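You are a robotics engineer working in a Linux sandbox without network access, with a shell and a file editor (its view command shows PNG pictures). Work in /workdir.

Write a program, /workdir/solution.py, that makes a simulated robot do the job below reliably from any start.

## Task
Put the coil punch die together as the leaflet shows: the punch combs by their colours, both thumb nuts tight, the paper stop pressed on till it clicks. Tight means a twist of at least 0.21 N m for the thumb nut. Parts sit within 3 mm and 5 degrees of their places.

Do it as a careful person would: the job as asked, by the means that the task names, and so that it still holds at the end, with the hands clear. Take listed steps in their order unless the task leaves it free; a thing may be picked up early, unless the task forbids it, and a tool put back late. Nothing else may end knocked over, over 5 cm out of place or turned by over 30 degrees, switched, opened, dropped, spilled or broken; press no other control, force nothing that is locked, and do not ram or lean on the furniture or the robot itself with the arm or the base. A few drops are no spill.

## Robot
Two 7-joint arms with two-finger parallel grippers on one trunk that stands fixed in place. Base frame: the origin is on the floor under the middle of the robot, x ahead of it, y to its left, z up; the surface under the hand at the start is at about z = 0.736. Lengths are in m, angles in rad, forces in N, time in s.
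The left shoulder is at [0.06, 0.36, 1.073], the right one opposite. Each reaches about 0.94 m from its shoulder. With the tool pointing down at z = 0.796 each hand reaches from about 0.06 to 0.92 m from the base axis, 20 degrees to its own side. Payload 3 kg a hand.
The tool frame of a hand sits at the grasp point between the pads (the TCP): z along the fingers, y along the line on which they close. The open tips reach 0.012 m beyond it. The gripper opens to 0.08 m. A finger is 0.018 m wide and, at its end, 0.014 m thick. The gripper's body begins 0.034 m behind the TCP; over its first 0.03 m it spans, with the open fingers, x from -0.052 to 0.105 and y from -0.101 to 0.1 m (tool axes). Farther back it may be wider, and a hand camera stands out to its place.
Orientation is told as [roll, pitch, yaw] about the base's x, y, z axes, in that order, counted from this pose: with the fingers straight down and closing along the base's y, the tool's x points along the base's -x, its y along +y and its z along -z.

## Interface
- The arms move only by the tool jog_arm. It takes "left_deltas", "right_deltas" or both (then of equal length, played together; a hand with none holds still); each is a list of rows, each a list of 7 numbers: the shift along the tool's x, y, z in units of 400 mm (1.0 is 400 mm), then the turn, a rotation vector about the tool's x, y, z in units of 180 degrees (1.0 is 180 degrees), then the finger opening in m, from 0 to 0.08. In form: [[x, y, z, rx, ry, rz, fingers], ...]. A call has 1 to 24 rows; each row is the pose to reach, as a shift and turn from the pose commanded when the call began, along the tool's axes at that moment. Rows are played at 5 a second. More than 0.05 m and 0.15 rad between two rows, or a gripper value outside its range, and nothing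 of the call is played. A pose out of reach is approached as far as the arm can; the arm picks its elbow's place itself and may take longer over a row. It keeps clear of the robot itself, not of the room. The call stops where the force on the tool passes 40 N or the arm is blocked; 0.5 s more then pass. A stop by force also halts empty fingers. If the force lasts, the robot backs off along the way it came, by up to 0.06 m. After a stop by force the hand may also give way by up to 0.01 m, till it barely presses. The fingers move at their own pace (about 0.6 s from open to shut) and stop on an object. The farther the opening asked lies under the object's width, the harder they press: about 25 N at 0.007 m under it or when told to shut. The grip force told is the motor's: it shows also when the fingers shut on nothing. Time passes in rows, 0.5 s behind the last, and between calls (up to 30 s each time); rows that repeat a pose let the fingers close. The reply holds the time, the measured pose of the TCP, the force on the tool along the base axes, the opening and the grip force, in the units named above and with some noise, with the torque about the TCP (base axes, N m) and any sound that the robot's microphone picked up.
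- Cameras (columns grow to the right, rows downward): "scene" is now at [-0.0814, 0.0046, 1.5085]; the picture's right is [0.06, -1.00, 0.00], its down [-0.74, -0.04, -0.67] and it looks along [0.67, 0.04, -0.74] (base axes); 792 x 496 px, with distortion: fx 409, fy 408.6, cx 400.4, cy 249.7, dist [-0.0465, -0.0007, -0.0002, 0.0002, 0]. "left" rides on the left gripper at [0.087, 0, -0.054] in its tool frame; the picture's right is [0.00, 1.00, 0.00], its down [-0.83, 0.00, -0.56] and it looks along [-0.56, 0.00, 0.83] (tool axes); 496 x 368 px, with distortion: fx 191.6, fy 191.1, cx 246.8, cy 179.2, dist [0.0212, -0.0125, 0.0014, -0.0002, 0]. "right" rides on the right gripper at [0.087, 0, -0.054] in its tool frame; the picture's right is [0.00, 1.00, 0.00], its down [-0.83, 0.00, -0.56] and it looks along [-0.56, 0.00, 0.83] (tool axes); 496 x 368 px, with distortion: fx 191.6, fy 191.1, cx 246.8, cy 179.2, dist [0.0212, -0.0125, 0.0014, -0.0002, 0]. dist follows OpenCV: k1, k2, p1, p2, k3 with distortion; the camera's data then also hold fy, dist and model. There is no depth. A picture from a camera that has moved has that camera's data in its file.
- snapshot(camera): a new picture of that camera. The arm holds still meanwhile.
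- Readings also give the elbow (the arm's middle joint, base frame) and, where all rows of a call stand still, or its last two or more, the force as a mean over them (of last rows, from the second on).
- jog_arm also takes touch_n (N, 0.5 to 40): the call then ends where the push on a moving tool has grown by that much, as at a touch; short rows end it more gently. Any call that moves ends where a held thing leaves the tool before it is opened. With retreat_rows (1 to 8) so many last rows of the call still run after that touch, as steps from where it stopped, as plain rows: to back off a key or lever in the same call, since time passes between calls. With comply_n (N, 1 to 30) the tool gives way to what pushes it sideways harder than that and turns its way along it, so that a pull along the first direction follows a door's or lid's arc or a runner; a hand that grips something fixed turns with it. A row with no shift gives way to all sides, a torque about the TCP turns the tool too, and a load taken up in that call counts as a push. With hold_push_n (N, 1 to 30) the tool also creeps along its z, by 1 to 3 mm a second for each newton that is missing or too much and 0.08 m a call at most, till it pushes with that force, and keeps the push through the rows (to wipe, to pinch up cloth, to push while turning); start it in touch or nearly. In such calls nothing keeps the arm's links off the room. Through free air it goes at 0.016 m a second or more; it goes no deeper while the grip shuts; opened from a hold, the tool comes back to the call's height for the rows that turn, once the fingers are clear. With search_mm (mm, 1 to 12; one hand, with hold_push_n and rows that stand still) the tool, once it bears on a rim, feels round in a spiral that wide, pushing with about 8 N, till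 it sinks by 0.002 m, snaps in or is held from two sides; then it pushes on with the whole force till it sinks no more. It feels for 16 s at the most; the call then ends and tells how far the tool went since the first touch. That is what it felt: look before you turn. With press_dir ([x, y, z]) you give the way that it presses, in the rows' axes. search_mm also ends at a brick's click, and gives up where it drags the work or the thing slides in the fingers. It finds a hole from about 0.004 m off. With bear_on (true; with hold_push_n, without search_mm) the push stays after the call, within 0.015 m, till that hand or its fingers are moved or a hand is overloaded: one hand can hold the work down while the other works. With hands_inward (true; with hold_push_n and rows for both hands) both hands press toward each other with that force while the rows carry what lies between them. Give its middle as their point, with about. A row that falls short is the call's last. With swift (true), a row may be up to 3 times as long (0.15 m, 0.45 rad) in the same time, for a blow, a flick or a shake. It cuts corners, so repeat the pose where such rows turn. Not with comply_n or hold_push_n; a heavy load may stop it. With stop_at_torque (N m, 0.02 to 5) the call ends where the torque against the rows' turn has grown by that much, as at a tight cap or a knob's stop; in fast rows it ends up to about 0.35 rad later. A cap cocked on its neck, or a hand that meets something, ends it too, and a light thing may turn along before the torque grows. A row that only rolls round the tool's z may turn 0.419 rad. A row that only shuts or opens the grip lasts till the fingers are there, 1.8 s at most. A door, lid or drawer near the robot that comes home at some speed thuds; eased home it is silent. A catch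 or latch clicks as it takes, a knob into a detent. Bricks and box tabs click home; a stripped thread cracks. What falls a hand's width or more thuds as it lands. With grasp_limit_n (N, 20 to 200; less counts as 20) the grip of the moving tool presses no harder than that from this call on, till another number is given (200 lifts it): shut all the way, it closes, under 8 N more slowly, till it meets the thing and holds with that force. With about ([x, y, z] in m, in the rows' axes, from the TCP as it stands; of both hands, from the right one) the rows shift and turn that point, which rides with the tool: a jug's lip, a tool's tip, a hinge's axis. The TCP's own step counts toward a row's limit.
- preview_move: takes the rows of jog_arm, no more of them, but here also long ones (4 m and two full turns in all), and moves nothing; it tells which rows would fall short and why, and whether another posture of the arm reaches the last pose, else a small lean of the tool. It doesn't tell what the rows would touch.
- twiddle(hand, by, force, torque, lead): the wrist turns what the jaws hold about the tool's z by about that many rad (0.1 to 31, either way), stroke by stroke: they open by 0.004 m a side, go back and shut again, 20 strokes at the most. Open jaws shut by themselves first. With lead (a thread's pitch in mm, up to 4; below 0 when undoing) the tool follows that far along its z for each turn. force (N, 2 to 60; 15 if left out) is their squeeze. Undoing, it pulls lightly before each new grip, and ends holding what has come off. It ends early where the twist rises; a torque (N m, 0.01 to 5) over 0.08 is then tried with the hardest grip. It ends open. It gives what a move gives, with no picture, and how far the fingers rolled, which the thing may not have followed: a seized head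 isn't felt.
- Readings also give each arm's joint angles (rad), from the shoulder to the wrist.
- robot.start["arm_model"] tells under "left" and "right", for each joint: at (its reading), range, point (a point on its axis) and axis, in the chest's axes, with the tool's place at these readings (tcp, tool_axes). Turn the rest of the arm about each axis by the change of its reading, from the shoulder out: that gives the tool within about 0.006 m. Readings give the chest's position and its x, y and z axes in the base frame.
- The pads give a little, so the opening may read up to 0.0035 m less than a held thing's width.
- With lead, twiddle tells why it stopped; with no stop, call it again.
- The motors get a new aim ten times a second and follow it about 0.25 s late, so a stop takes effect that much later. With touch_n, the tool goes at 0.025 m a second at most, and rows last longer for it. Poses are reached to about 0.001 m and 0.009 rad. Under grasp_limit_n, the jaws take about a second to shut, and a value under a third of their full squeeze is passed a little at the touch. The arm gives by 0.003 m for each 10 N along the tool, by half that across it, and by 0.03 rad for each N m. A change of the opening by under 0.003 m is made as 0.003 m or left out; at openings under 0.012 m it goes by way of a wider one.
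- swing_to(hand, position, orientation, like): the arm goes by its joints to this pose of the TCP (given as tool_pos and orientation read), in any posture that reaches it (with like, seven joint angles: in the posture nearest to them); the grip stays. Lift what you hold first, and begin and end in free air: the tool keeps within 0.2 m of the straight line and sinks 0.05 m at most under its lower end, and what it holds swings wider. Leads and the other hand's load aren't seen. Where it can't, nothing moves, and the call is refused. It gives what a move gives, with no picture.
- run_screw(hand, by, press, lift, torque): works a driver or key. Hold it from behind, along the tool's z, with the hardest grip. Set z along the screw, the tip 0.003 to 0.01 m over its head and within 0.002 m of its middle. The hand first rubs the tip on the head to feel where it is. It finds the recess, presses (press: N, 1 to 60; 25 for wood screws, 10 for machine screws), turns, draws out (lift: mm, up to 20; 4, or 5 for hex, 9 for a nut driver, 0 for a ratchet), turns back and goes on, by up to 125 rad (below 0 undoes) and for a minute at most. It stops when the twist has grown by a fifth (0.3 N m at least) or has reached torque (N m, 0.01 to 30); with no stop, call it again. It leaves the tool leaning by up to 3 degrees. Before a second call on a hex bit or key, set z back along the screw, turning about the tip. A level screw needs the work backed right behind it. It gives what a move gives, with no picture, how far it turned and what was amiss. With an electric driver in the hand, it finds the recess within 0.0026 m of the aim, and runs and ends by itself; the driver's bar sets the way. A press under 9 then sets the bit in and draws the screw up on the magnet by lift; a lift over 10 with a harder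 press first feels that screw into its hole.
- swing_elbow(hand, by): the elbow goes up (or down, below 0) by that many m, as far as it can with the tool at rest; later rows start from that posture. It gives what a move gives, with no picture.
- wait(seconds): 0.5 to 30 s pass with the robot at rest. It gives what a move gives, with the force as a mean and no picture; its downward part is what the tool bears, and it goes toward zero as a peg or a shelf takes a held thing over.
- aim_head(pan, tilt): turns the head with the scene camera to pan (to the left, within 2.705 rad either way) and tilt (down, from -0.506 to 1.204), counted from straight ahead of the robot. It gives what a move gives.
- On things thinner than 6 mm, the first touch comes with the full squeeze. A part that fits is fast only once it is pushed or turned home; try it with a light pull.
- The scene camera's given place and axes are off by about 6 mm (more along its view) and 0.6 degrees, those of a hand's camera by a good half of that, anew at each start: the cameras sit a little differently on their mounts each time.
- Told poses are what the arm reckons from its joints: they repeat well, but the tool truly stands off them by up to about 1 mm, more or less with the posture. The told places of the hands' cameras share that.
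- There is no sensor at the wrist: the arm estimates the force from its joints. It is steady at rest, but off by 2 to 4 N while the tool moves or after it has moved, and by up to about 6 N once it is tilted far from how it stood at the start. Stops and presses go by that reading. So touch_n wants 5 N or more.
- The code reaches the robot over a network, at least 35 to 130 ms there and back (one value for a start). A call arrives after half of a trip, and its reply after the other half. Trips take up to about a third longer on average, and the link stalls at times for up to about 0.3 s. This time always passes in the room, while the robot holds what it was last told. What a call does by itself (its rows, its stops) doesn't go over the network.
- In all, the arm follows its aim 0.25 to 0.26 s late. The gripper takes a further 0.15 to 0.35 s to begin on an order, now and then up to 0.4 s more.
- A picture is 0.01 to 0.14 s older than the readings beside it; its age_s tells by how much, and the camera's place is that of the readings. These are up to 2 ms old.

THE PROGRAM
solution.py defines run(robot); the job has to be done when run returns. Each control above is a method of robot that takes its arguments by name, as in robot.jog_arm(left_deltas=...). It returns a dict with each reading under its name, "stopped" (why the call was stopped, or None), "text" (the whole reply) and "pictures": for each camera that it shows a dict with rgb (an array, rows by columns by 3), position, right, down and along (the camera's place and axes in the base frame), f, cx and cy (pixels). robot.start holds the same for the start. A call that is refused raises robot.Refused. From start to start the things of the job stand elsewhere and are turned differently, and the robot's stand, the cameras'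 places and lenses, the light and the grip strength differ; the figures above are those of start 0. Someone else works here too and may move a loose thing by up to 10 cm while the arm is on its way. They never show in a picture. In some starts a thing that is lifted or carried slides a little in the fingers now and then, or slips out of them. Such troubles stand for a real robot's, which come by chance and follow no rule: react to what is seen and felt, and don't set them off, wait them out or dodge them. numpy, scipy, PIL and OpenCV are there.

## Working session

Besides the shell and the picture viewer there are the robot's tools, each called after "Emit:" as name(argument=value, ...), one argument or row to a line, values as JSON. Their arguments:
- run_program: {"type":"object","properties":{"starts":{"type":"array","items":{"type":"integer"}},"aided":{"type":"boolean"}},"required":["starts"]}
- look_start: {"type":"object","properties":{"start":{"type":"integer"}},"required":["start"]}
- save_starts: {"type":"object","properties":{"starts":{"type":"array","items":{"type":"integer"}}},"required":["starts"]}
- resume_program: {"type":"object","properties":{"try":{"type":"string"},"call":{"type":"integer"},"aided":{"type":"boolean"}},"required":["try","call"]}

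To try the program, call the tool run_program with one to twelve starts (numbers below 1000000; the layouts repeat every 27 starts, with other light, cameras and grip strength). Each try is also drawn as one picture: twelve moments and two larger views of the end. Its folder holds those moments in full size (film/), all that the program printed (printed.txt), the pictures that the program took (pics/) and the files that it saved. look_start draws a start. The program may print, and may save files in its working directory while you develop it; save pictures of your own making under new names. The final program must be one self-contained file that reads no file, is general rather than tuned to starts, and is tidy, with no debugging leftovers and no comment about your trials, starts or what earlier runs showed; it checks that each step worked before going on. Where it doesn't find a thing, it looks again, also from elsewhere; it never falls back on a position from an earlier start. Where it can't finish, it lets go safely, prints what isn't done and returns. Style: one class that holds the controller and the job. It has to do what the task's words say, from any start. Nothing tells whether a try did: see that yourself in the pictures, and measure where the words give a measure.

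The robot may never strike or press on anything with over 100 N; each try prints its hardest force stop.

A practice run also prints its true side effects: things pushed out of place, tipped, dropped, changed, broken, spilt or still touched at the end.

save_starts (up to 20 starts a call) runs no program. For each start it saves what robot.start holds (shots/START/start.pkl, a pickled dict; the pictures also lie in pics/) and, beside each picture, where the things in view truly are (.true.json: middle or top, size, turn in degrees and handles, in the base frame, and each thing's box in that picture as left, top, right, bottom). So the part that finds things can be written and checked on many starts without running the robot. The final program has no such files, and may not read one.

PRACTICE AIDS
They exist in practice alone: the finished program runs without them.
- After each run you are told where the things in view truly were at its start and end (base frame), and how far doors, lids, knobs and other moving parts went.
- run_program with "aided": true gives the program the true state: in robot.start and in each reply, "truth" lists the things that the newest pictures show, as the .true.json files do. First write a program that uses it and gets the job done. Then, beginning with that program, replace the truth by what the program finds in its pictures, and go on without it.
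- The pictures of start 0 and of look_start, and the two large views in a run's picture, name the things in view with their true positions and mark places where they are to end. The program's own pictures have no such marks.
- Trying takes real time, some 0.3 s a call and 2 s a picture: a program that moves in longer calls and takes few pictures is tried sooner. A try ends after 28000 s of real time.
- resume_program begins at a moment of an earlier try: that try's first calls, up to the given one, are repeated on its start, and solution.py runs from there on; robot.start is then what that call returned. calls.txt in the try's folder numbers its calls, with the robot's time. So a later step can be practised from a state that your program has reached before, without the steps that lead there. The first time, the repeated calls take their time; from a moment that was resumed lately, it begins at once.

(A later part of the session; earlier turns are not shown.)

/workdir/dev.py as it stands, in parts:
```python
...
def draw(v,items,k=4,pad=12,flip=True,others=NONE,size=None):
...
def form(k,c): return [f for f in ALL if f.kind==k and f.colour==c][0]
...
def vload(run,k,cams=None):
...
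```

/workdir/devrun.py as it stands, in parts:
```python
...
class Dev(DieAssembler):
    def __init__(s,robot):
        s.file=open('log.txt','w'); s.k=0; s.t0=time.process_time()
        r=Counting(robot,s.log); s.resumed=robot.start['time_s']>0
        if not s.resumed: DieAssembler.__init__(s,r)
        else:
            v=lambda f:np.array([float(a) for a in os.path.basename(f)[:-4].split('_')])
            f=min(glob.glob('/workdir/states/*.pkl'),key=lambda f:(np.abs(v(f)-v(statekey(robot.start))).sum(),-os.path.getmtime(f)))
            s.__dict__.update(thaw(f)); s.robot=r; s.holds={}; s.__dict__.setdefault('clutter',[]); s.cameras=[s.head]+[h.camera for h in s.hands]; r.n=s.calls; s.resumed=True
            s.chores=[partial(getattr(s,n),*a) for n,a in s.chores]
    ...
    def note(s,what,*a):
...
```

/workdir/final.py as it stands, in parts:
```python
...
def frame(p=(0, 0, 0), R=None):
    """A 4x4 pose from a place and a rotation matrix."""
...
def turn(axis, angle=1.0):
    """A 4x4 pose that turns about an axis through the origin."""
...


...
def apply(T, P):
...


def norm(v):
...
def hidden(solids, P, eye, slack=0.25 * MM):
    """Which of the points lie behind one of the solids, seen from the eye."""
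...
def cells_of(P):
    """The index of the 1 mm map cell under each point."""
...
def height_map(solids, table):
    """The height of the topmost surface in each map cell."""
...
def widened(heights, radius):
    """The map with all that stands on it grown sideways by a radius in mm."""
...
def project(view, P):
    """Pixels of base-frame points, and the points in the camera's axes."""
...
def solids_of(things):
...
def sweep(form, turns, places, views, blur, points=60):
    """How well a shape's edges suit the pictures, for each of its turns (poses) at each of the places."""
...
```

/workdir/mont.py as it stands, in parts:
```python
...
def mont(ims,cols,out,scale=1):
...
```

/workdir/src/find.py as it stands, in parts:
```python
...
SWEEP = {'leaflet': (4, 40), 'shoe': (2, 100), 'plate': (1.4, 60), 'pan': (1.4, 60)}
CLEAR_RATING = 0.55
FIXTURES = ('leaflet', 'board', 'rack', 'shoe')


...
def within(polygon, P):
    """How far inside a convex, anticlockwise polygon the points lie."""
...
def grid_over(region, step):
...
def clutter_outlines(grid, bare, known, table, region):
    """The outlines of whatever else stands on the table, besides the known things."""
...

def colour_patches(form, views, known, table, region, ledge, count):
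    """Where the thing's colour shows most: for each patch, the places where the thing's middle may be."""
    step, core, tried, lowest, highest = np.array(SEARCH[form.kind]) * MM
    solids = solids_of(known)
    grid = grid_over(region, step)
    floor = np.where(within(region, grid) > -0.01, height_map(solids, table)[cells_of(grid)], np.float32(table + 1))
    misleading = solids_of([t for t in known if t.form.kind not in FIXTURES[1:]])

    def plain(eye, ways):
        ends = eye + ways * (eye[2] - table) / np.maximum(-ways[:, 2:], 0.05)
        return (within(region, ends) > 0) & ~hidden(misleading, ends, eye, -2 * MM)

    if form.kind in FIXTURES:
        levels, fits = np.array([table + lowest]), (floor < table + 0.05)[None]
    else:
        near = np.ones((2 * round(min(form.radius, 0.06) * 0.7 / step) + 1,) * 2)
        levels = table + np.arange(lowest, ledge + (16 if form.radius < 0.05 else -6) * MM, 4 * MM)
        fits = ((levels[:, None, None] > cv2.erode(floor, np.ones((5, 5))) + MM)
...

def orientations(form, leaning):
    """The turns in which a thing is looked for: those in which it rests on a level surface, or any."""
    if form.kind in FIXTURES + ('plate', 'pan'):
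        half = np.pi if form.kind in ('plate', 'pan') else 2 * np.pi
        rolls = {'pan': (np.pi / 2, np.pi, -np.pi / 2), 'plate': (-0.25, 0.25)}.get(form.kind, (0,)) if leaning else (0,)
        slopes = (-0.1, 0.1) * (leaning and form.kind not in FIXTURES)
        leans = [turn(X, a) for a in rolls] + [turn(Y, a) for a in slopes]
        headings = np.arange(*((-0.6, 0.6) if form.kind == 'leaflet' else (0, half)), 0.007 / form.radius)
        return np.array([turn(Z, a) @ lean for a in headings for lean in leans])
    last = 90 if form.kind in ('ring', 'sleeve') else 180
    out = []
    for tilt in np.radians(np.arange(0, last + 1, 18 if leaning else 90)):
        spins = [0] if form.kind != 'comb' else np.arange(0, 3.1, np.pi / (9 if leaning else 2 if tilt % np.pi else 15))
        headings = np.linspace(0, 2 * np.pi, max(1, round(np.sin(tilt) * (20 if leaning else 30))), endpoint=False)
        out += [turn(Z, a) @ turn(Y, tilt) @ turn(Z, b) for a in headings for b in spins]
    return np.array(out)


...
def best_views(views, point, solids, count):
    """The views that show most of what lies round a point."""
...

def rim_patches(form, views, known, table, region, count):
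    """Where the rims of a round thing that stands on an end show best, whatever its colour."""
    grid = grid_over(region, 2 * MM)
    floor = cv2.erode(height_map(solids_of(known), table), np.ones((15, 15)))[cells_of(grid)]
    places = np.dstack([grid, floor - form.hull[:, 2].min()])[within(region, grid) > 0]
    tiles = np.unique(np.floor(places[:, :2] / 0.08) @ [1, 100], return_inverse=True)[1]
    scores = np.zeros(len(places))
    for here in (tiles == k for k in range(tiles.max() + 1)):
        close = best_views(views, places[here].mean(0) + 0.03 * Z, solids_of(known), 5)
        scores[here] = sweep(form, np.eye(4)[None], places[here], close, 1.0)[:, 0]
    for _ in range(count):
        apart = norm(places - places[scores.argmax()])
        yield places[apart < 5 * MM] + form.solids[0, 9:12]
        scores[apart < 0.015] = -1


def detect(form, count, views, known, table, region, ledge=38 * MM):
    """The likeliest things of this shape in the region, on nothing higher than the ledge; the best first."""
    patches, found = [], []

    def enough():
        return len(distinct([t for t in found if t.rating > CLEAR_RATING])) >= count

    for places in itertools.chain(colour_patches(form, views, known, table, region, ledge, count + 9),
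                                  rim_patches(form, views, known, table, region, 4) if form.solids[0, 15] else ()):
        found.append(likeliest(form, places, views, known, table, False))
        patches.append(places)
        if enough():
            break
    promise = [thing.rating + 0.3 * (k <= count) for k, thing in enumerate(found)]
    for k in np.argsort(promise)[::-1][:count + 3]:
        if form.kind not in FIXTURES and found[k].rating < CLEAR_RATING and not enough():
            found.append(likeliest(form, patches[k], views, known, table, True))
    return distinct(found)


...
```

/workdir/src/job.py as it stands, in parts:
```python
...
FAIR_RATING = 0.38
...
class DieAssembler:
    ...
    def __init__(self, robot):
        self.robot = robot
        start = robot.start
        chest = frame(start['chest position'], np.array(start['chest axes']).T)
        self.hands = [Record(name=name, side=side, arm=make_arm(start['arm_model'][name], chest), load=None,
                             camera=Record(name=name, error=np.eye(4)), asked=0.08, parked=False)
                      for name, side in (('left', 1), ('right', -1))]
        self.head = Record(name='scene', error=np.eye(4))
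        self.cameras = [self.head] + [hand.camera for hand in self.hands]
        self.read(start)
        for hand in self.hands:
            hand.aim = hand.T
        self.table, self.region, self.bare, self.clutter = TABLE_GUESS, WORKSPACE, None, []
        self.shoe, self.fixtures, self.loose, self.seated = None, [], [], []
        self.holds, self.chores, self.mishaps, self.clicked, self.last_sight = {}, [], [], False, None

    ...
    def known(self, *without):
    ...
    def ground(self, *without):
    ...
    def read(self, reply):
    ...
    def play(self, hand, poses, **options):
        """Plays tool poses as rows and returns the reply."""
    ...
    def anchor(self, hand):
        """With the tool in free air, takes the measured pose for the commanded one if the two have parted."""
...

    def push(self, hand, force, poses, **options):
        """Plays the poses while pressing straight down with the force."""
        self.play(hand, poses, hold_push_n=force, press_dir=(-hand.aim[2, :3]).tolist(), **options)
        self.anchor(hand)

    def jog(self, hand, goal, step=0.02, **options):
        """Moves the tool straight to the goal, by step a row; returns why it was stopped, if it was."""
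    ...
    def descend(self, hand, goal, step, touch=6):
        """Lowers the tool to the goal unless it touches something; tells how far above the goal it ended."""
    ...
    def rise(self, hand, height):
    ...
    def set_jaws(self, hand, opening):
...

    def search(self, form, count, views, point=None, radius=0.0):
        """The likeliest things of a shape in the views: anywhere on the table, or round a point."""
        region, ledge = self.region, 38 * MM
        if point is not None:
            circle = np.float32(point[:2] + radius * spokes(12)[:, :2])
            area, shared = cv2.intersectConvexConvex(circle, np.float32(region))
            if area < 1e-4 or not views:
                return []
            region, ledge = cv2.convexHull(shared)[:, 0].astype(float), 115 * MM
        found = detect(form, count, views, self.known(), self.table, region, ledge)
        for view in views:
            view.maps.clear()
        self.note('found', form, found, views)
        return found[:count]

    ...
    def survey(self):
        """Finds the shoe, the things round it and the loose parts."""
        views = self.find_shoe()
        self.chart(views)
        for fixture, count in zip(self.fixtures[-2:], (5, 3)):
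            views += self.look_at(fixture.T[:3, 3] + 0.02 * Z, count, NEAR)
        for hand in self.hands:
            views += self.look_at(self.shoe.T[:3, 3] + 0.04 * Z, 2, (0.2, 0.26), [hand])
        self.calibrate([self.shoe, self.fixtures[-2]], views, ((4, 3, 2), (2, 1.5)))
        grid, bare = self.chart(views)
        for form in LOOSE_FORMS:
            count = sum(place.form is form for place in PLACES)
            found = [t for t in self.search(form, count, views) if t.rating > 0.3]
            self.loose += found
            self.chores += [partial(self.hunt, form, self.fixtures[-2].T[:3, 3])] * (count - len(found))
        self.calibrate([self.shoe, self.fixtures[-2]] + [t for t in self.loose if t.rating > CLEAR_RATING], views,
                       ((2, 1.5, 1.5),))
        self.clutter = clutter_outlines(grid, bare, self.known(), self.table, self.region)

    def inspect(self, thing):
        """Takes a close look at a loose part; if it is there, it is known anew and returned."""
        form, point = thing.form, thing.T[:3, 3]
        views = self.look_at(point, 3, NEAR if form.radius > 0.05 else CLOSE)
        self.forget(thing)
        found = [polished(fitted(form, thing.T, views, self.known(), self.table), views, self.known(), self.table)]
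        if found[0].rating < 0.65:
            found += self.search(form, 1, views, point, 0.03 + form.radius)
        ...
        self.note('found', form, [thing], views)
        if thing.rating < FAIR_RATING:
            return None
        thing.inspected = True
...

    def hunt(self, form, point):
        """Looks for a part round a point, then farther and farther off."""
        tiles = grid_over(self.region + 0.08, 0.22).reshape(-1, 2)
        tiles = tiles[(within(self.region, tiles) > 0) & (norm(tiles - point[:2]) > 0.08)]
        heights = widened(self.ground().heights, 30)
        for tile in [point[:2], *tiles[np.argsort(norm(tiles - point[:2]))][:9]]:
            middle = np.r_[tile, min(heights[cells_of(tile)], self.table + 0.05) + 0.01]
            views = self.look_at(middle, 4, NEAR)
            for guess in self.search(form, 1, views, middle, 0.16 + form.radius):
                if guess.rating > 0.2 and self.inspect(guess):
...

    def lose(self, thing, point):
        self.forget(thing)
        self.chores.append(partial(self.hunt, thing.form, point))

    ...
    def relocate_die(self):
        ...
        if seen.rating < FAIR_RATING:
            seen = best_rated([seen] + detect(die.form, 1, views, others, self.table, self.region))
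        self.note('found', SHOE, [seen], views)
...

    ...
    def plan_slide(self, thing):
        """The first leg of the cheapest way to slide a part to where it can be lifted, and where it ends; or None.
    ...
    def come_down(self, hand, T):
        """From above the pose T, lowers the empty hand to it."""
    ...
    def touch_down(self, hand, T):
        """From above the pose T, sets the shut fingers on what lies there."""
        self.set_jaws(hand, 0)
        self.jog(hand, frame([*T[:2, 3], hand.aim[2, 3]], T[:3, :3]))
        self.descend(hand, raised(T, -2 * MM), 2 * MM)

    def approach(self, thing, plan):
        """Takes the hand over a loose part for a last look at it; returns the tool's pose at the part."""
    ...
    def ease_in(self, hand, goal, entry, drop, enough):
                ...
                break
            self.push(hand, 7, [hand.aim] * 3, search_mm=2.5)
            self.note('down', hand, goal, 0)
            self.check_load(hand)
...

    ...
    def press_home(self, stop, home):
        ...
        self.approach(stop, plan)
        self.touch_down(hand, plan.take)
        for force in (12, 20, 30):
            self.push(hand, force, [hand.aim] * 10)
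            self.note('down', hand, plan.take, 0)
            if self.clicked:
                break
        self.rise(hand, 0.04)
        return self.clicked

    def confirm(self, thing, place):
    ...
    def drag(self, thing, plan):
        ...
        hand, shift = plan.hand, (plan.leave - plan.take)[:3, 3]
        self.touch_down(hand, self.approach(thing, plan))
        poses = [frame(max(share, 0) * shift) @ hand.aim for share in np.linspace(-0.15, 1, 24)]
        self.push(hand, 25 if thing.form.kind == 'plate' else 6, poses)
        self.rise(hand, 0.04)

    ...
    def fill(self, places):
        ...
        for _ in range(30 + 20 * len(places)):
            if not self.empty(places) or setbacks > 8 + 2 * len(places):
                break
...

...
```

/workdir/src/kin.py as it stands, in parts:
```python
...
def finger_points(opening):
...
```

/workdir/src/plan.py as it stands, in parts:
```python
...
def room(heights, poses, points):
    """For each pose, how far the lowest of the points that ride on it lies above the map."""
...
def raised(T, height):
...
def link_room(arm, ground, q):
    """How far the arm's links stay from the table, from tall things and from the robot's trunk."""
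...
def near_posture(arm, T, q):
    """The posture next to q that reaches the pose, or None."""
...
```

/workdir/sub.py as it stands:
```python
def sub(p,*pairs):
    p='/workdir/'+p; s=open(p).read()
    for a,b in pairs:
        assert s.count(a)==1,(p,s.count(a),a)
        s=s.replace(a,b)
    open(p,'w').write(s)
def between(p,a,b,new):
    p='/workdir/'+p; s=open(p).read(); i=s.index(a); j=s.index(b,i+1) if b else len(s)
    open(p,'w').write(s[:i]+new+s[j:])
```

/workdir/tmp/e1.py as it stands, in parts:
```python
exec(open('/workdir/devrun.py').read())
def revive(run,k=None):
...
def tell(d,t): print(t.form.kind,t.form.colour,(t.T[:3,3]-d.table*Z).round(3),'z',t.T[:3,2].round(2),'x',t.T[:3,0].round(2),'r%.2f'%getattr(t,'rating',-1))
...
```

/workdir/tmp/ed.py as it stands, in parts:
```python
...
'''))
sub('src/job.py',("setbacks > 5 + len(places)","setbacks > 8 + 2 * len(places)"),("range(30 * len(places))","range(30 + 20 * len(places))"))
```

```bash
cd /workdir && export OMP_NUM_THREADS=1 && cat > tmp/r8.py <<'E'
exec(open('/workdir/tmp/e1.py').read())
sys.path.insert(0,'/workdir'); from mont import mont
d=revive('028_start87',856); t=[t for t in d.loose if t.form is TOP_BAR][0]; tell(d,t); tell(d,d.fixtures[-1]); tell(d,d.fixtures[0])
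plan,out=d.plan_slide(t); g=d.ground(t); print(plan.take.round(3),plan.take_posture,plan.leave_posture)
for s in np.linspace(0,1,11):
    T=frame(s*(plan.leave-plan.take)[:3,3])@plan.take; q=near_posture(plan.hand.arm,T,plan.take_posture)
    print('%.1f'%s,*['%.1f'%(1000*room(g.maps[m],T[None],P)[0]) for m in(1,4,14) for P in(BODY_POINTS,finger_points(0))],q, link_room(plan.hand.arm,g,q[None]) if q is not None else None)
ims=[]
for k in (159,160,161,162):
    r=vload('028_start87',k,d.cams); ims.append(draw(r.view,[(o.form,o.T) for o in r.known if o.form.kind in('rack','leaflet') or o.form is TOP_BAR],size=640,pad=25))
    print([(t['centre'],t['yaw'],t['tilt']) for t in r.truth if t['name']=='top bar'],r.hands[0].q)
mont(ims,2,'/workdir/tmp/m.png')
E
python tmp/r8.py; sed -n 866,873p runs/028_start87/calls.txt
```

```text
plate steel [0.933 0.314 0.012] z [0.28 0.01 0.96] x [-0.03  1.    0.  ] r0.64
rack wood [ 0.786  0.253 -0.   ] z [0. 0. 1.] x [-1.    0.09  0.  ] r0.40
leaflet white [0.987 0.061 0.001] z [ 0. -0.  1.] x [ 1.    0.03 -0.  ] r0.69
[[ 0.866 -0.     0.5    0.934]
 [-0.    -1.    -0.     0.314]
 [ 0.5    0.    -0.866  0.781]
 [ 0.     0.     0.     1.   ]] [ 0.025  1.4    0.065  0.72  -0.152  0.503 -3.009] [-0.189  1.404  0.16   0.719 -0.116  0.506 -3.259]
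0.0 21.1 17.5 21.1 17.5 21.1 16.7 [ 0.025  1.4    0.065  0.72  -0.152  0.503 -3.009] [0.068]
0.1 30.0 17.5 30.0 17.5 21.1 15.2 [ 0.003  1.387  0.073  0.744 -0.15   0.491 -3.031] [0.068]
0.2 30.0 17.5 30.0 17.5 30.0 15.2 [-0.019  1.379  0.082  0.761 -0.147  0.482 -3.055] [0.068]
0.3 30.0 17.5 30.0 17.5 30.0 15.2 [-0.041  1.373  0.091  0.773 -0.144  0.476 -3.079] [0.068]
0.4 30.0 17.5 30.0 17.5 30.0 17.5 [-0.063  1.37   0.1    0.78  -0.14   0.473 -3.104] [0.068]
0.5 30.0 17.5 30.0 17.5 30.0 17.5 [-0.085  1.369  0.11   0.782 -0.136  0.472 -3.129] [0.068]
0.6 30.0 17.5 30.0 17.5 30.0 17.5 [-0.107  1.37   0.12   0.78  -0.132  0.473 -3.154] [0.068]
0.7 42.0 17.5 23.2 17.5 -3.2 17.5 [-0.128  1.374  0.13   0.774 -0.129  0.477 -3.18 ] [0.068]
0.8 11.1 17.5 11.1 17.5 -3.2 17.5 [-0.149  1.381  0.14   0.761 -0.124  0.484 -3.206] [0.068]
0.9 11.1 17.5 2.6 17.5 -3.2 17.5 [-0.169  1.391  0.15   0.743 -0.12   0.493 -3.233] [0.068]
1.0 8.3 17.5 2.6 17.5 -3.2 17.5 [-0.189  1.404  0.16   0.72  -0.116  0.506 -3.259] [0.068]
[([0.933, 0.314, 0.76], -88.0, 17)] [ 0.007  1.272  0.089  0.85  -0.18   0.504 -2.995]
[([0.926, 0.326, 0.762], -78.0, 25)] [ 0.031  0.96  -0.115  1.279 -0.044  0.686  0.534]
[([0.926, 0.326, 0.762], -78.0, 25)] [-0.265  0.829  0.019  1.412  0.241  0.74  -0.941]
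[([0.926, 0.326, 0.762], -78.0, 25)] [-0.106  0.707 -0.035  1.663  0.11   0.527 -0.22 ]
866 1354.8 s jog_arm
867 1355.6 s jog_arm
868 1360.9 s jog_arm
869 1365.3 s jog_arm
870 1367.2 s jog_arm
871 1368.3 s wait
872 1370.8 s swing_to
873 1373.2 s swing_to
```

View /workdir/tmp/m.png

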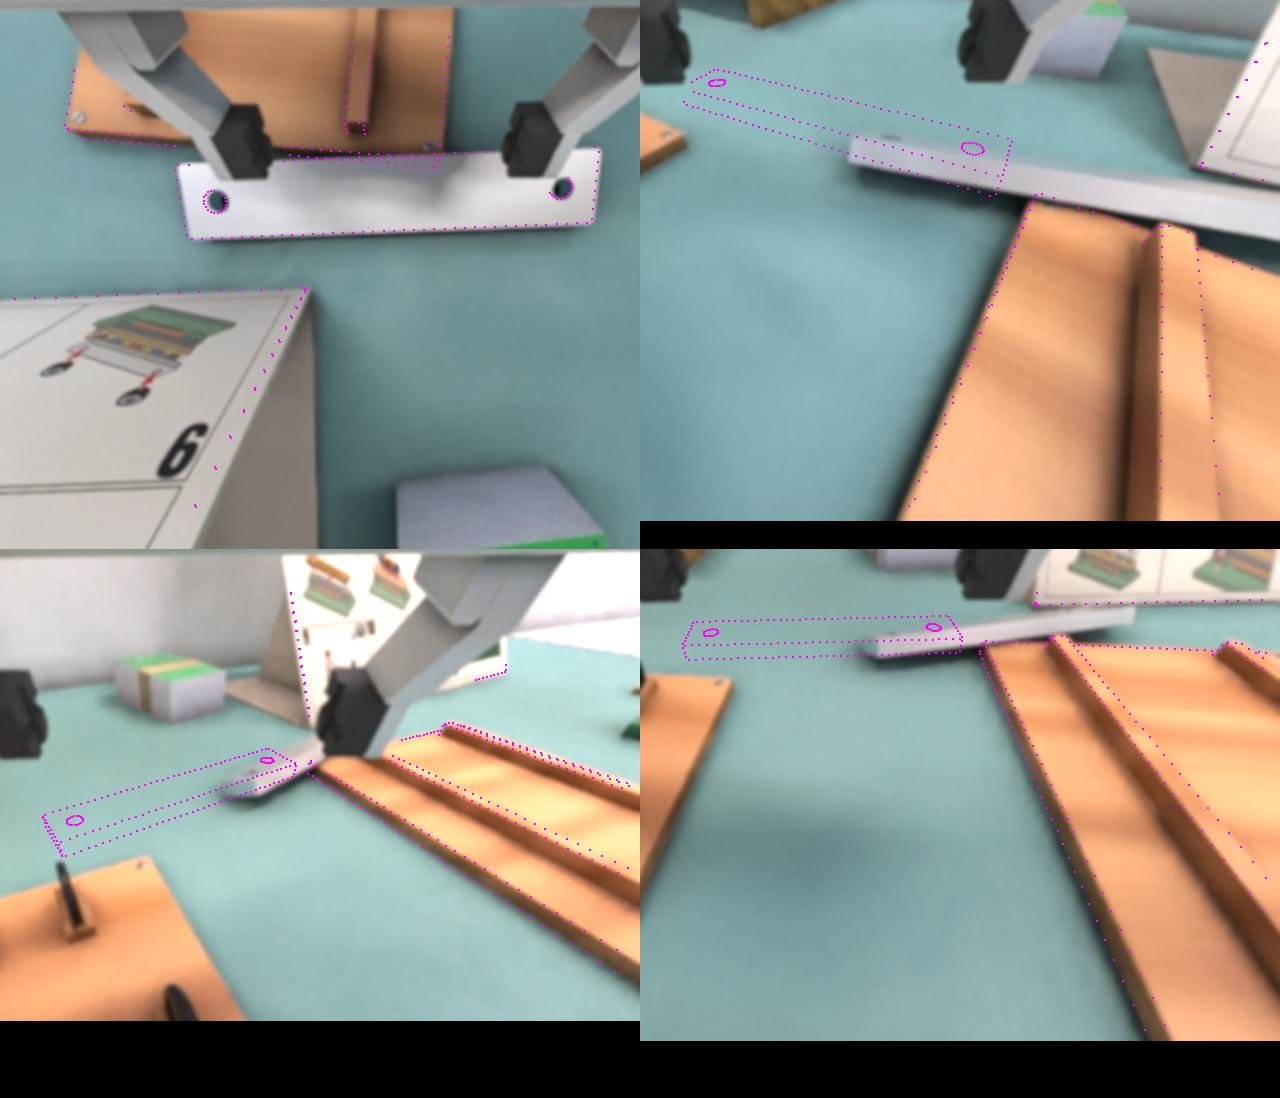

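```bash
cd /workdir && export OMP_NUM_THREADS=1 && for r in runs/028_*; do echo $r; ./lg $r | grep "found stop" | head -4 | cut -c1-140; ./lg $r | tail -9 | grep "down\|heard" | cut -c1-110; done; cat > tmp/r9.py <<'E'
exec(open('/workdir/tmp/e1.py').read())
sys.path.insert(0,'/workdir'); from mont import mont
ims=[]
for run,p in (('028_start103',(0.754,-0.309)),('028_start105',(0.536,-0.306))):
    d=revive(run,0); V=d.views(1,19); P=np.array([*p,d.table+.01]); print(within(d.region,P),d.region.round(2).tolist())
    for v in best_views(V,P,solids_of(d.fixtures),6):
        uv=project(v,P)[0]; im=np.uint8(np.clip(v.rgb[...,::-1]*200,0,255))
        ims.append(cv2.resize(cv2.getRectSubPix(im,(100,100),tuple(map(float,uv))),None,fx=2.4,fy=2.4,interpolation=cv2.INTER_CUBIC))
mont(ims,6,'/workdir/tmp/m.png')
E
python tmp/r9.py
```

```text
runs/028_start100
 89 132 35 found stop white v1-19 [0.499 -0.191 0.021] 0.65
 766 1538 144 found stop white v129-131 [0.499 -0.19 0.021] 0.72
 791 1578 145 down [0.4 -0.1 3.6] F0 w19.4 STOP
 792 1584 145 <jog_arm>  [0.0008, -0.0003, -0.0142] / heard: snap /  it sank and bears again, or is held from 
 792 1584 145 down [0.2 -0.7 -0.5] F0 w19.4 
 807 1617 145 down [0.1 0. 2.8] F-1 w0.0 STOP
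 808 1620 145 down [0.1 0. 0.7] F14 w0.0 
runs/028_start102
 94 136 61 found stop white v1-19 [0.714 -0.258 0.021] 0.62
 833 1645 164 found stop white v142-144 [0.714 -0.258 0.021] 0.61
 833 1645 164 found stop white v142-144 [0.714 -0.258 0.021] 0.61
 853 1676 166 down [0.3 -0. -0.1] F-2 w19.5 
 854 1678 166 down [0.2 -0.2 2.5] F0 w19.5 STOP
 870 1711 166 down [0.6 -0.4 4.] F0 w0.0 STOP
 871 1714 166 down [0.2 -0.6 0.7] F12 w0.0 
runs/028_start103
 95 132 56 found stop white v1-19 [0.934 0.553 0.024] 0.36 [0.955 0.622 0.016] 0.32
 770 1550 154 found stop white v127-129 [0.937 0.554 0.021] 0.27 [0.913 0.596 0.021] 0.25 [0.925 0.58 0.015] 0.20
 770 1550 154 found stop white v127-129 [0.933 0.553 0.025] 0.28
 783 1570 159 found stop white v130-133 [0.92 0.608 0.023] 0.28 [0.938 0.554 0.021] 0.24 [0.961 0.553 0.018] 0.20
runs/028_start105
 87 129 54 found stop white v1-19 [1.033 0.236 0.023] 0.57 [0.536 -0.306 0.011] 0.47 [0.985 0.242 0.012] 0.30
 767 1600 160 found stop white NO VIEWS
 775 1609 163 found stop white v132-133 [0.891 0.216 0.132] 0.29 [0.871 0.207 0.123] 0.28 [0.897 0.207 0.146] 0.26
 789 1633 165 found stop white v134-136 [0.939 0.208 0.225] 0.43
1292 2444 267 down [-0.1 0.1 2.5] F-1 w0.0 STOP
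1293 2447 267 down [-0.2 0.3 0.4] F10 w0.0 
runs/028_start81
 86 122 33 found stop white v1-19 [0.416 -0.343 0.011] 0.63
 767 1511 138 found stop white v127-129 [0.416 -0.343 0.011] 0.63
 767 1511 138 found stop white v127-129 [0.416 -0.343 0.011] 0.64
 793 1552 140 down [-0.1 -0.4 -0.1] F0 w19.9 
 794 1554 140 down [0.5 -0.6 2.1] F2 w19.9 STOP
 807 1578 140 down [-0.2 -0.1 4.] F0 w0.0 STOP
 808 1580 140 down [-0.3 -1.3 0.7] F12 w0.0 
runs/028_start83
 88 122 43 found stop white v1-19 [0.601 -0.161 0.011] 0.57
1386 2588 308 found stop white v240-242 [0.601 -0.161 0.011] 0.58
1386 2588 308 found stop white v240-242 [0.601 -0.161 0.011] 0.59
1410 2626 309 down [-0. 0.7 2.5] F4 w20.0 
1425 2657 310 down [-0.3 0.9 3.8] F3 w0.0 STOP
1426 2660 310 down [-0.4 1. 0.8] F12 w0.0 
runs/028_start87
 86 122 48 found stop white v1-19 [0.755 -0.344 0.03] 0.61 [0.906 0.212 0.029] 0.27
1094 2163 289 found stop white v193-195 [0.755 -0.344 0.03] 0.62
1094 2163 289 found stop white v193-195 [0.755 -0.344 0.03] 0.62
1114 2195 292 down [0.3 0.1 0.4] F4 w19.8 
1115 2197 292 down [0.3 0.6 2.] F7 w19.8 
1130 2227 293 down [0.1 -0.3 4.4] F-0 w0.0 STOP
1131 2229 293 down [-0.1 -0.6 1.3] F12 w0.0 
runs/028_start99
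 90 126 39 found stop white v1-19 [0.503 -0.137 0.011] 0.62
 813 1553 165 found stop white v134-136 [0.503 -0.137 0.011] 0.63
 813 1553 165 found stop white v134-136 [0.503 -0.137 0.011] 0.64
 854 1609 171 found stop white v141-143 [0.519 0.15 0.02] 0.64
 905 1681 179 down [0.2 0.2 0.] F-0 w20.7 
 906 1683 179 down [0.2 -0. 1.2] F1 w20.7 
 918 1704 179 down [0.7 -0.3 4.6] F0 w0.0 STOP
 919 1706 179 down [0.5 -0.7 1.1] F11 w0.0 
-0.01747954235990845 [[1.1, 0.75], [0.41, 0.75], [0.47, -0.21], [0.47, -0.31], [1.1, -0.28]]
0.012775588701887636 [[1.1, 0.74], [1.02, 0.75], [0.47, 0.75], [0.34, -0.29], [0.38, -0.3], [0.94, -0.37], [1.04, -0.38], [1.1, 0.22]]
```

View /workdir/tmp/m.png

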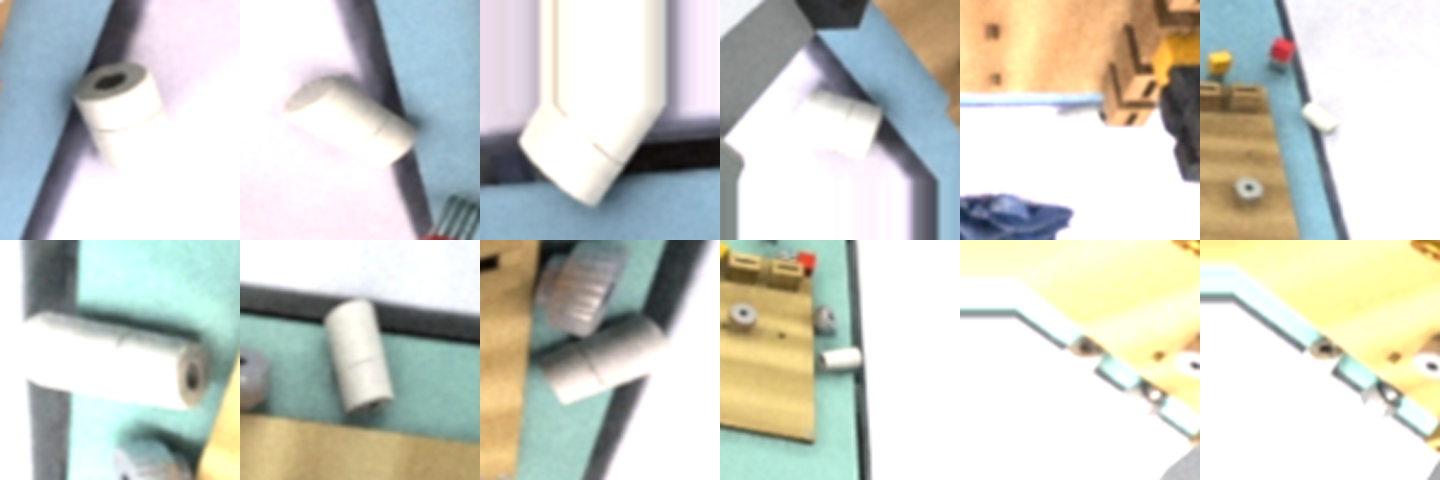

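```bash
cd /workdir && export OMP_NUM_THREADS=1 && cat > tmp/s1.py <<'E'
import sys; sys.path.insert(0,'/workdir')
from sub import *
sub('src/find.py',("def colour_patches(form, views, known, table, region, ledge, count):","def colour_patches(form, views, known, table, area, count):"),
("""    solids = solids_of(known)
    grid = grid_over(region, step)
    floor = np.where(within(region, grid) > -0.01, height_map""","""    solids, ledge = solids_of(known), area.ledge
    grid = grid_over(area.bounds, step)
    floor = np.where(area.includes(grid), height_map"""),
("return (within(region, ends) > 0) & ~hidden(misleading","return (within(area.top, ends) > -beyond) & ~hidden(misleading"),
("""FIXTURES[1:]])

    def plain""","""FIXTURES[1:]])
    beyond = 0.15 if form.kind in ('comb', 'ring', 'pan') else 0

    def plain"""),
("""        headings = np.linspace(0, 2 * np.pi, max(1, round(np.sin(tilt) * (20 if leaning else 30))), endpoint=False)
""","""        headings = np.linspace(0, 2 * np.pi, max(1, round(np.sin(tilt) * (20 if leaning else 30))), endpoint=False)
"""))
between('src/find.py',"def rim_patches(","    def enough():",'''def outline_patches(form, views, known, table, area, count):
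    """Where the edges of a round thing show best, whatever its colour: first standing on an end, then lying."""
    lying = [turn(Z, k * np.pi / 12) @ turn(Y, np.pi / 2) for k in range(12)]
    for turns, step in [([np.eye(4)], 2 * MM)] + [(lying, 2.5 * MM)] * (form in (STOP, SLEEVE)):
        grid = grid_over(area.bounds, step)
        floor = cv2.erode(height_map(solids_of(known), table), np.ones((15, 15)))[cells_of(grid)]
        places = np.dstack([grid, floor - apply(turns[0], form.hull)[:, 2].min()])[area.includes(grid)]
        tiles, scores = np.floor(places[:, :2] / 0.08) @ [1, 100], np.zeros(len(places))
        for here in (tiles == tile for tile in np.unique(tiles)):
            close = best_views(views, places[here].mean(0) + 0.03 * Z, solids_of(known), 5)
            scores[here] = sweep(form, np.array(turns), places[here], close, 1.0).max(1)
        for _ in range(min(count, len(places))):
            apart = norm(places - places[scores.argmax()])
            yield places[apart < 5 * MM] + form.solids[0, 9:12]
            scores[apart < 0.015] = -1


def detect(form, count, views, known, table, area):
    """The likeliest things of this shape in the area, the best first.

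    An area has bounds, a test which points it includes, the table's top, and the highest ledge that may bear the thing.
    """
    patches, found = [], []

''')
sub('src/find.py',("(form in (STOP, SLEEVE))","(form.kind in ('stop', 'sleeve'))"),("""colour_patches(form, views, known, table, region, ledge, count + 9),
                                  rim_patches(form, views, known, table, region, 4) if""","""colour_patches(form, views, known, table, area, count + 9),
                                  outline_patches(form, views, known, table, area, 5) if"""),
("def orientations(",'''def tiles_round(point, spots, middles):
    """Some of the middles, from a point outward, so that each of the spots lies near one."""
    covers, apart = norm(middles[:, None] - spots) < TILE_RADIUS, norm(spots - point)
    wanted = np.exp(-apart / TILE_RADIUS) * (apart > TILE_RADIUS)
    yield point
    while (covers & (wanted > 0)).sum(1).max() > 3:
        best = (covers @ wanted).argmax()
        wanted[covers[best]] = 0
        yield middles[best]


def orientations('''),
("CLEAR_RATING = 0.55\n","CLEAR_RATING = 0.55\nTILE_RADIUS = 0.17\n"))
between('src/job.py',"    def search(self","        for view in views:\n            view.maps",'''    def area(self, form, point=None, radius=0.0):
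        """Where to look for a thing. A part may lie on the table or just beside it, but not under the leaflet."""
        sheet = height_map(solids_of([t for t in self.fixtures if t.form is LEAFLET]), self.table) - self.table

        def includes(P):
            if form.kind in FIXTURES:
                return within(self.region, P) > -0.01
            reach = np.min([norm(P[..., :2] - hand.arm.points[1, :2]) for hand in self.hands], 0)
            near = point is None or norm(P[..., :2] - point[:2]) < radius
            return (within(self.region, P) > -0.1) & (reach < 0.9 + form.radius) & (sheet[cells_of(P)] < 0.015) & near

        if point is None:
            bounds = np.array([self.region.min(0) - 0.1, self.region.max(0)])
            return Record(bounds=bounds, includes=includes, top=self.region, ledge=38 * MM)
        return Record(bounds=point[:2] + [[-radius], [radius]], includes=includes, top=self.region, ledge=115 * MM)

    def in_clutter(self, thing):
        return any(cv2.pointPolygonTest(o, thing.T[:2, 3].tolist(), True) > -0.015 for o in self.clutter)

    def search(self, form, count, views, point=None, radius=0.0):
        """The likeliest things of a shape in the views: anywhere on the table, or round a point."""
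        found = detect(form, count, views, self.known(), self.table, self.area(form, point, radius))
        found = [t for t in found if self.area(form).includes(t.T[:3, 3])
                 and (t.rating > CLEAR_RATING or not self.in_clutter(t))]
''')
sub('src/job.py',("detect(die.form, 1, views, others, self.table, self.region)","detect(die.form, 1, views, others, self.table, self.area(SHOE))"),
("""        self.clutter = clutter_outlines(grid, bare, self.known(), self.table, self.region)
""",""),
("""(count - len(found))
""","""(count - len(found))
            if form.kind != 'plate':
                self.clutter = clutter_outlines(grid, bare, self.known(), self.table, self.region)
"""),
("        if thing.rating < FAIR_RATING:\n","        if thing.rating < (CLEAR_RATING if self.in_clutter(thing) else FAIR_RATING):\n"),
("""        tiles = grid_over(self.region + 0.08, 0.22).reshape(-1, 2)
        tiles = tiles[(within(self.region, tiles) > 0) & (norm(tiles - point[:2]) > 0.08)]
        heights = widened(self.ground().heights, 30)
        for tile in [point[:2], *tiles[np.argsort(norm(tiles - point[:2]))][:9]]:
""","""        area, heights = self.area(RING), widened(self.ground().heights, 30)
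        spots = grid_over(area.bounds, 0.02)
        spots = spots[area.includes(spots) & (within(self.region, spots) > -0.06)]
        for tile in tiles_round(point[:2], spots, spots[within(self.region, spots) > 0]):
"""),
("middle, 0.16 + form.radius):","middle, TILE_RADIUS + form.radius):"),
("""                    return

    def lose""","""                    return
        self.vain_hunts += 1

    def lose"""),
("self.holds, self.chores, self.mishaps, self.clicked, self.last_sight = {}, [], [], False, None","self.holds, self.chores, self.mishaps = {}, [], []\n        self.clicked, self.last_sight, self.vain_hunts = False, None, 0"),
("setbacks > 8 + 2 * len(places):","setbacks > 8 + 2 * len(places) or self.vain_hunts > 4:"))
# pressing
sub('src/job.py',('''    def push(self, hand, force, poses, **options):
        """Plays the poses while pressing straight down with the force."""
        self.play(hand, poses, hold_push_n=force, press_dir=(-hand.aim[2, :3]).tolist(), **options)
        self.anchor(hand)

''',''),
("            self.push(hand, 7, [hand.aim] * 3, search_mm=2.5)\n","            self.play(hand, [hand.aim] * 3, hold_push_n=7, press_dir=(-hand.aim[2, :3]).tolist(), search_mm=2.5)\n            self.anchor(hand)\n"),
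('''        """From above the pose T, sets the shut fingers on what lies there."""
        self.set_jaws(hand, 0)
        self.jog(hand, frame([*T[:2, 3], hand.aim[2, 3]], T[:3, :3]))
        self.descend(hand, raised(T, -2 * MM), 2 * MM)
''','''        """From above the pose T, sets the shut fingers on what lies there; returns the force read just before."""
        self.set_jaws(hand, 0)
        self.come_down(hand, raised(T, 8 * MM))
        idle, self.clicked = hand.force, False
        self.descend(hand, raised(T, -MM), 2 * MM)
        return idle

    def bear_down(self, hand, force, idle, lowest):
        """Lowers the tool bit by bit till it presses with the force or something clicks; tells whether it stayed
        above the lowest height."""
        for _ in range(12):
            missing = force - (hand.force - idle)[2]
            if missing < 1.5 or norm(hand.force) > 33 or self.clicked or hand.T[2, 3] < lowest:
                break
            self.jog(hand, raised(hand.aim, -np.clip(0.2 * missing, 0.5, 1.5) * MM))
        self.note('bear', (hand.force - idle).round(1), ((hand.T - hand.aim)[:3, 3] / MM).round(1), hand.T[:3, 3])
        return hand.T[2, 3] > lowest
'''),
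("""        self.touch_down(hand, plan.take)
        for force in (12, 20, 30):
            self.push(hand, force, [hand.aim] * 10)
            self.note('down', hand, plan.take, 0)
            if self.clicked:
                break
        self.rise(hand, 0.04)
        return self.clicked
""","""        self.bear_down(hand, 30, self.touch_down(hand, plan.take), plan.take[2, 3] - 4 * MM)
        self.rise(hand, 0.04)
        return self.clicked
"""),
("""        self.touch_down(hand, self.approach(thing, plan))
        poses = [frame(max(share, 0) * shift) @ hand.aim for share in np.linspace(-0.15, 1, 24)]
        self.push(hand, 25 if thing.form.kind == 'plate' else 6, poses)
""","""        idle, count = self.touch_down(hand, self.approach(thing, plan)), int(norm(shift) / 0.02) + 1
        for _ in range(count):
            if not self.bear_down(hand, 24 if thing.form.kind == 'plate' else 7, idle, plan.take[2, 3] - 9 * MM):
                break
            self.jog(hand, frame(shift / count) @ hand.aim, 3 * MM, touch_n=20)
"""))
for f in('tmp/e1.py','devrun.py'): sub(f,("setdefault('clutter',[]);","setdefault('clutter',[]); %s.vain_hunts=0;"%('d' if 'e1' in f else 's')))
E
python tmp/s1.py; grep -n "clicked" src/job.py
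```

```text
36:        self.clicked, self.last_sight, self.vain_hunts = False, None, 0
77:            self.clicked = True
557:        idle, self.clicked = hand.force, False
566:            if missing < 1.5 or norm(hand.force) > 33 or self.clicked or hand.T[2, 3] < lowest:
645:        thing, self.clicked = hand.load, False
722:        """Presses the paper stop down with the shut fingers; tells whether it clicked."""
730:        return self.clicked
```

```bash
cd /workdir && wc -l src/*.py && ls
```

```text
   374 src/find.py
   167 src/geo.py
   910 src/job.py
   119 src/kin.py
    63 src/parts.py
   383 src/plan.py
   292 src/vis.py
  2308 total
__pycache__
base.py
build.py
dev.py
devrun.py
devsol.py
final.py
jaws
lg
mont.py
old
ov
pics
runs
shots
sm
solution.py
src
start0
states
sub.py
tmp
```

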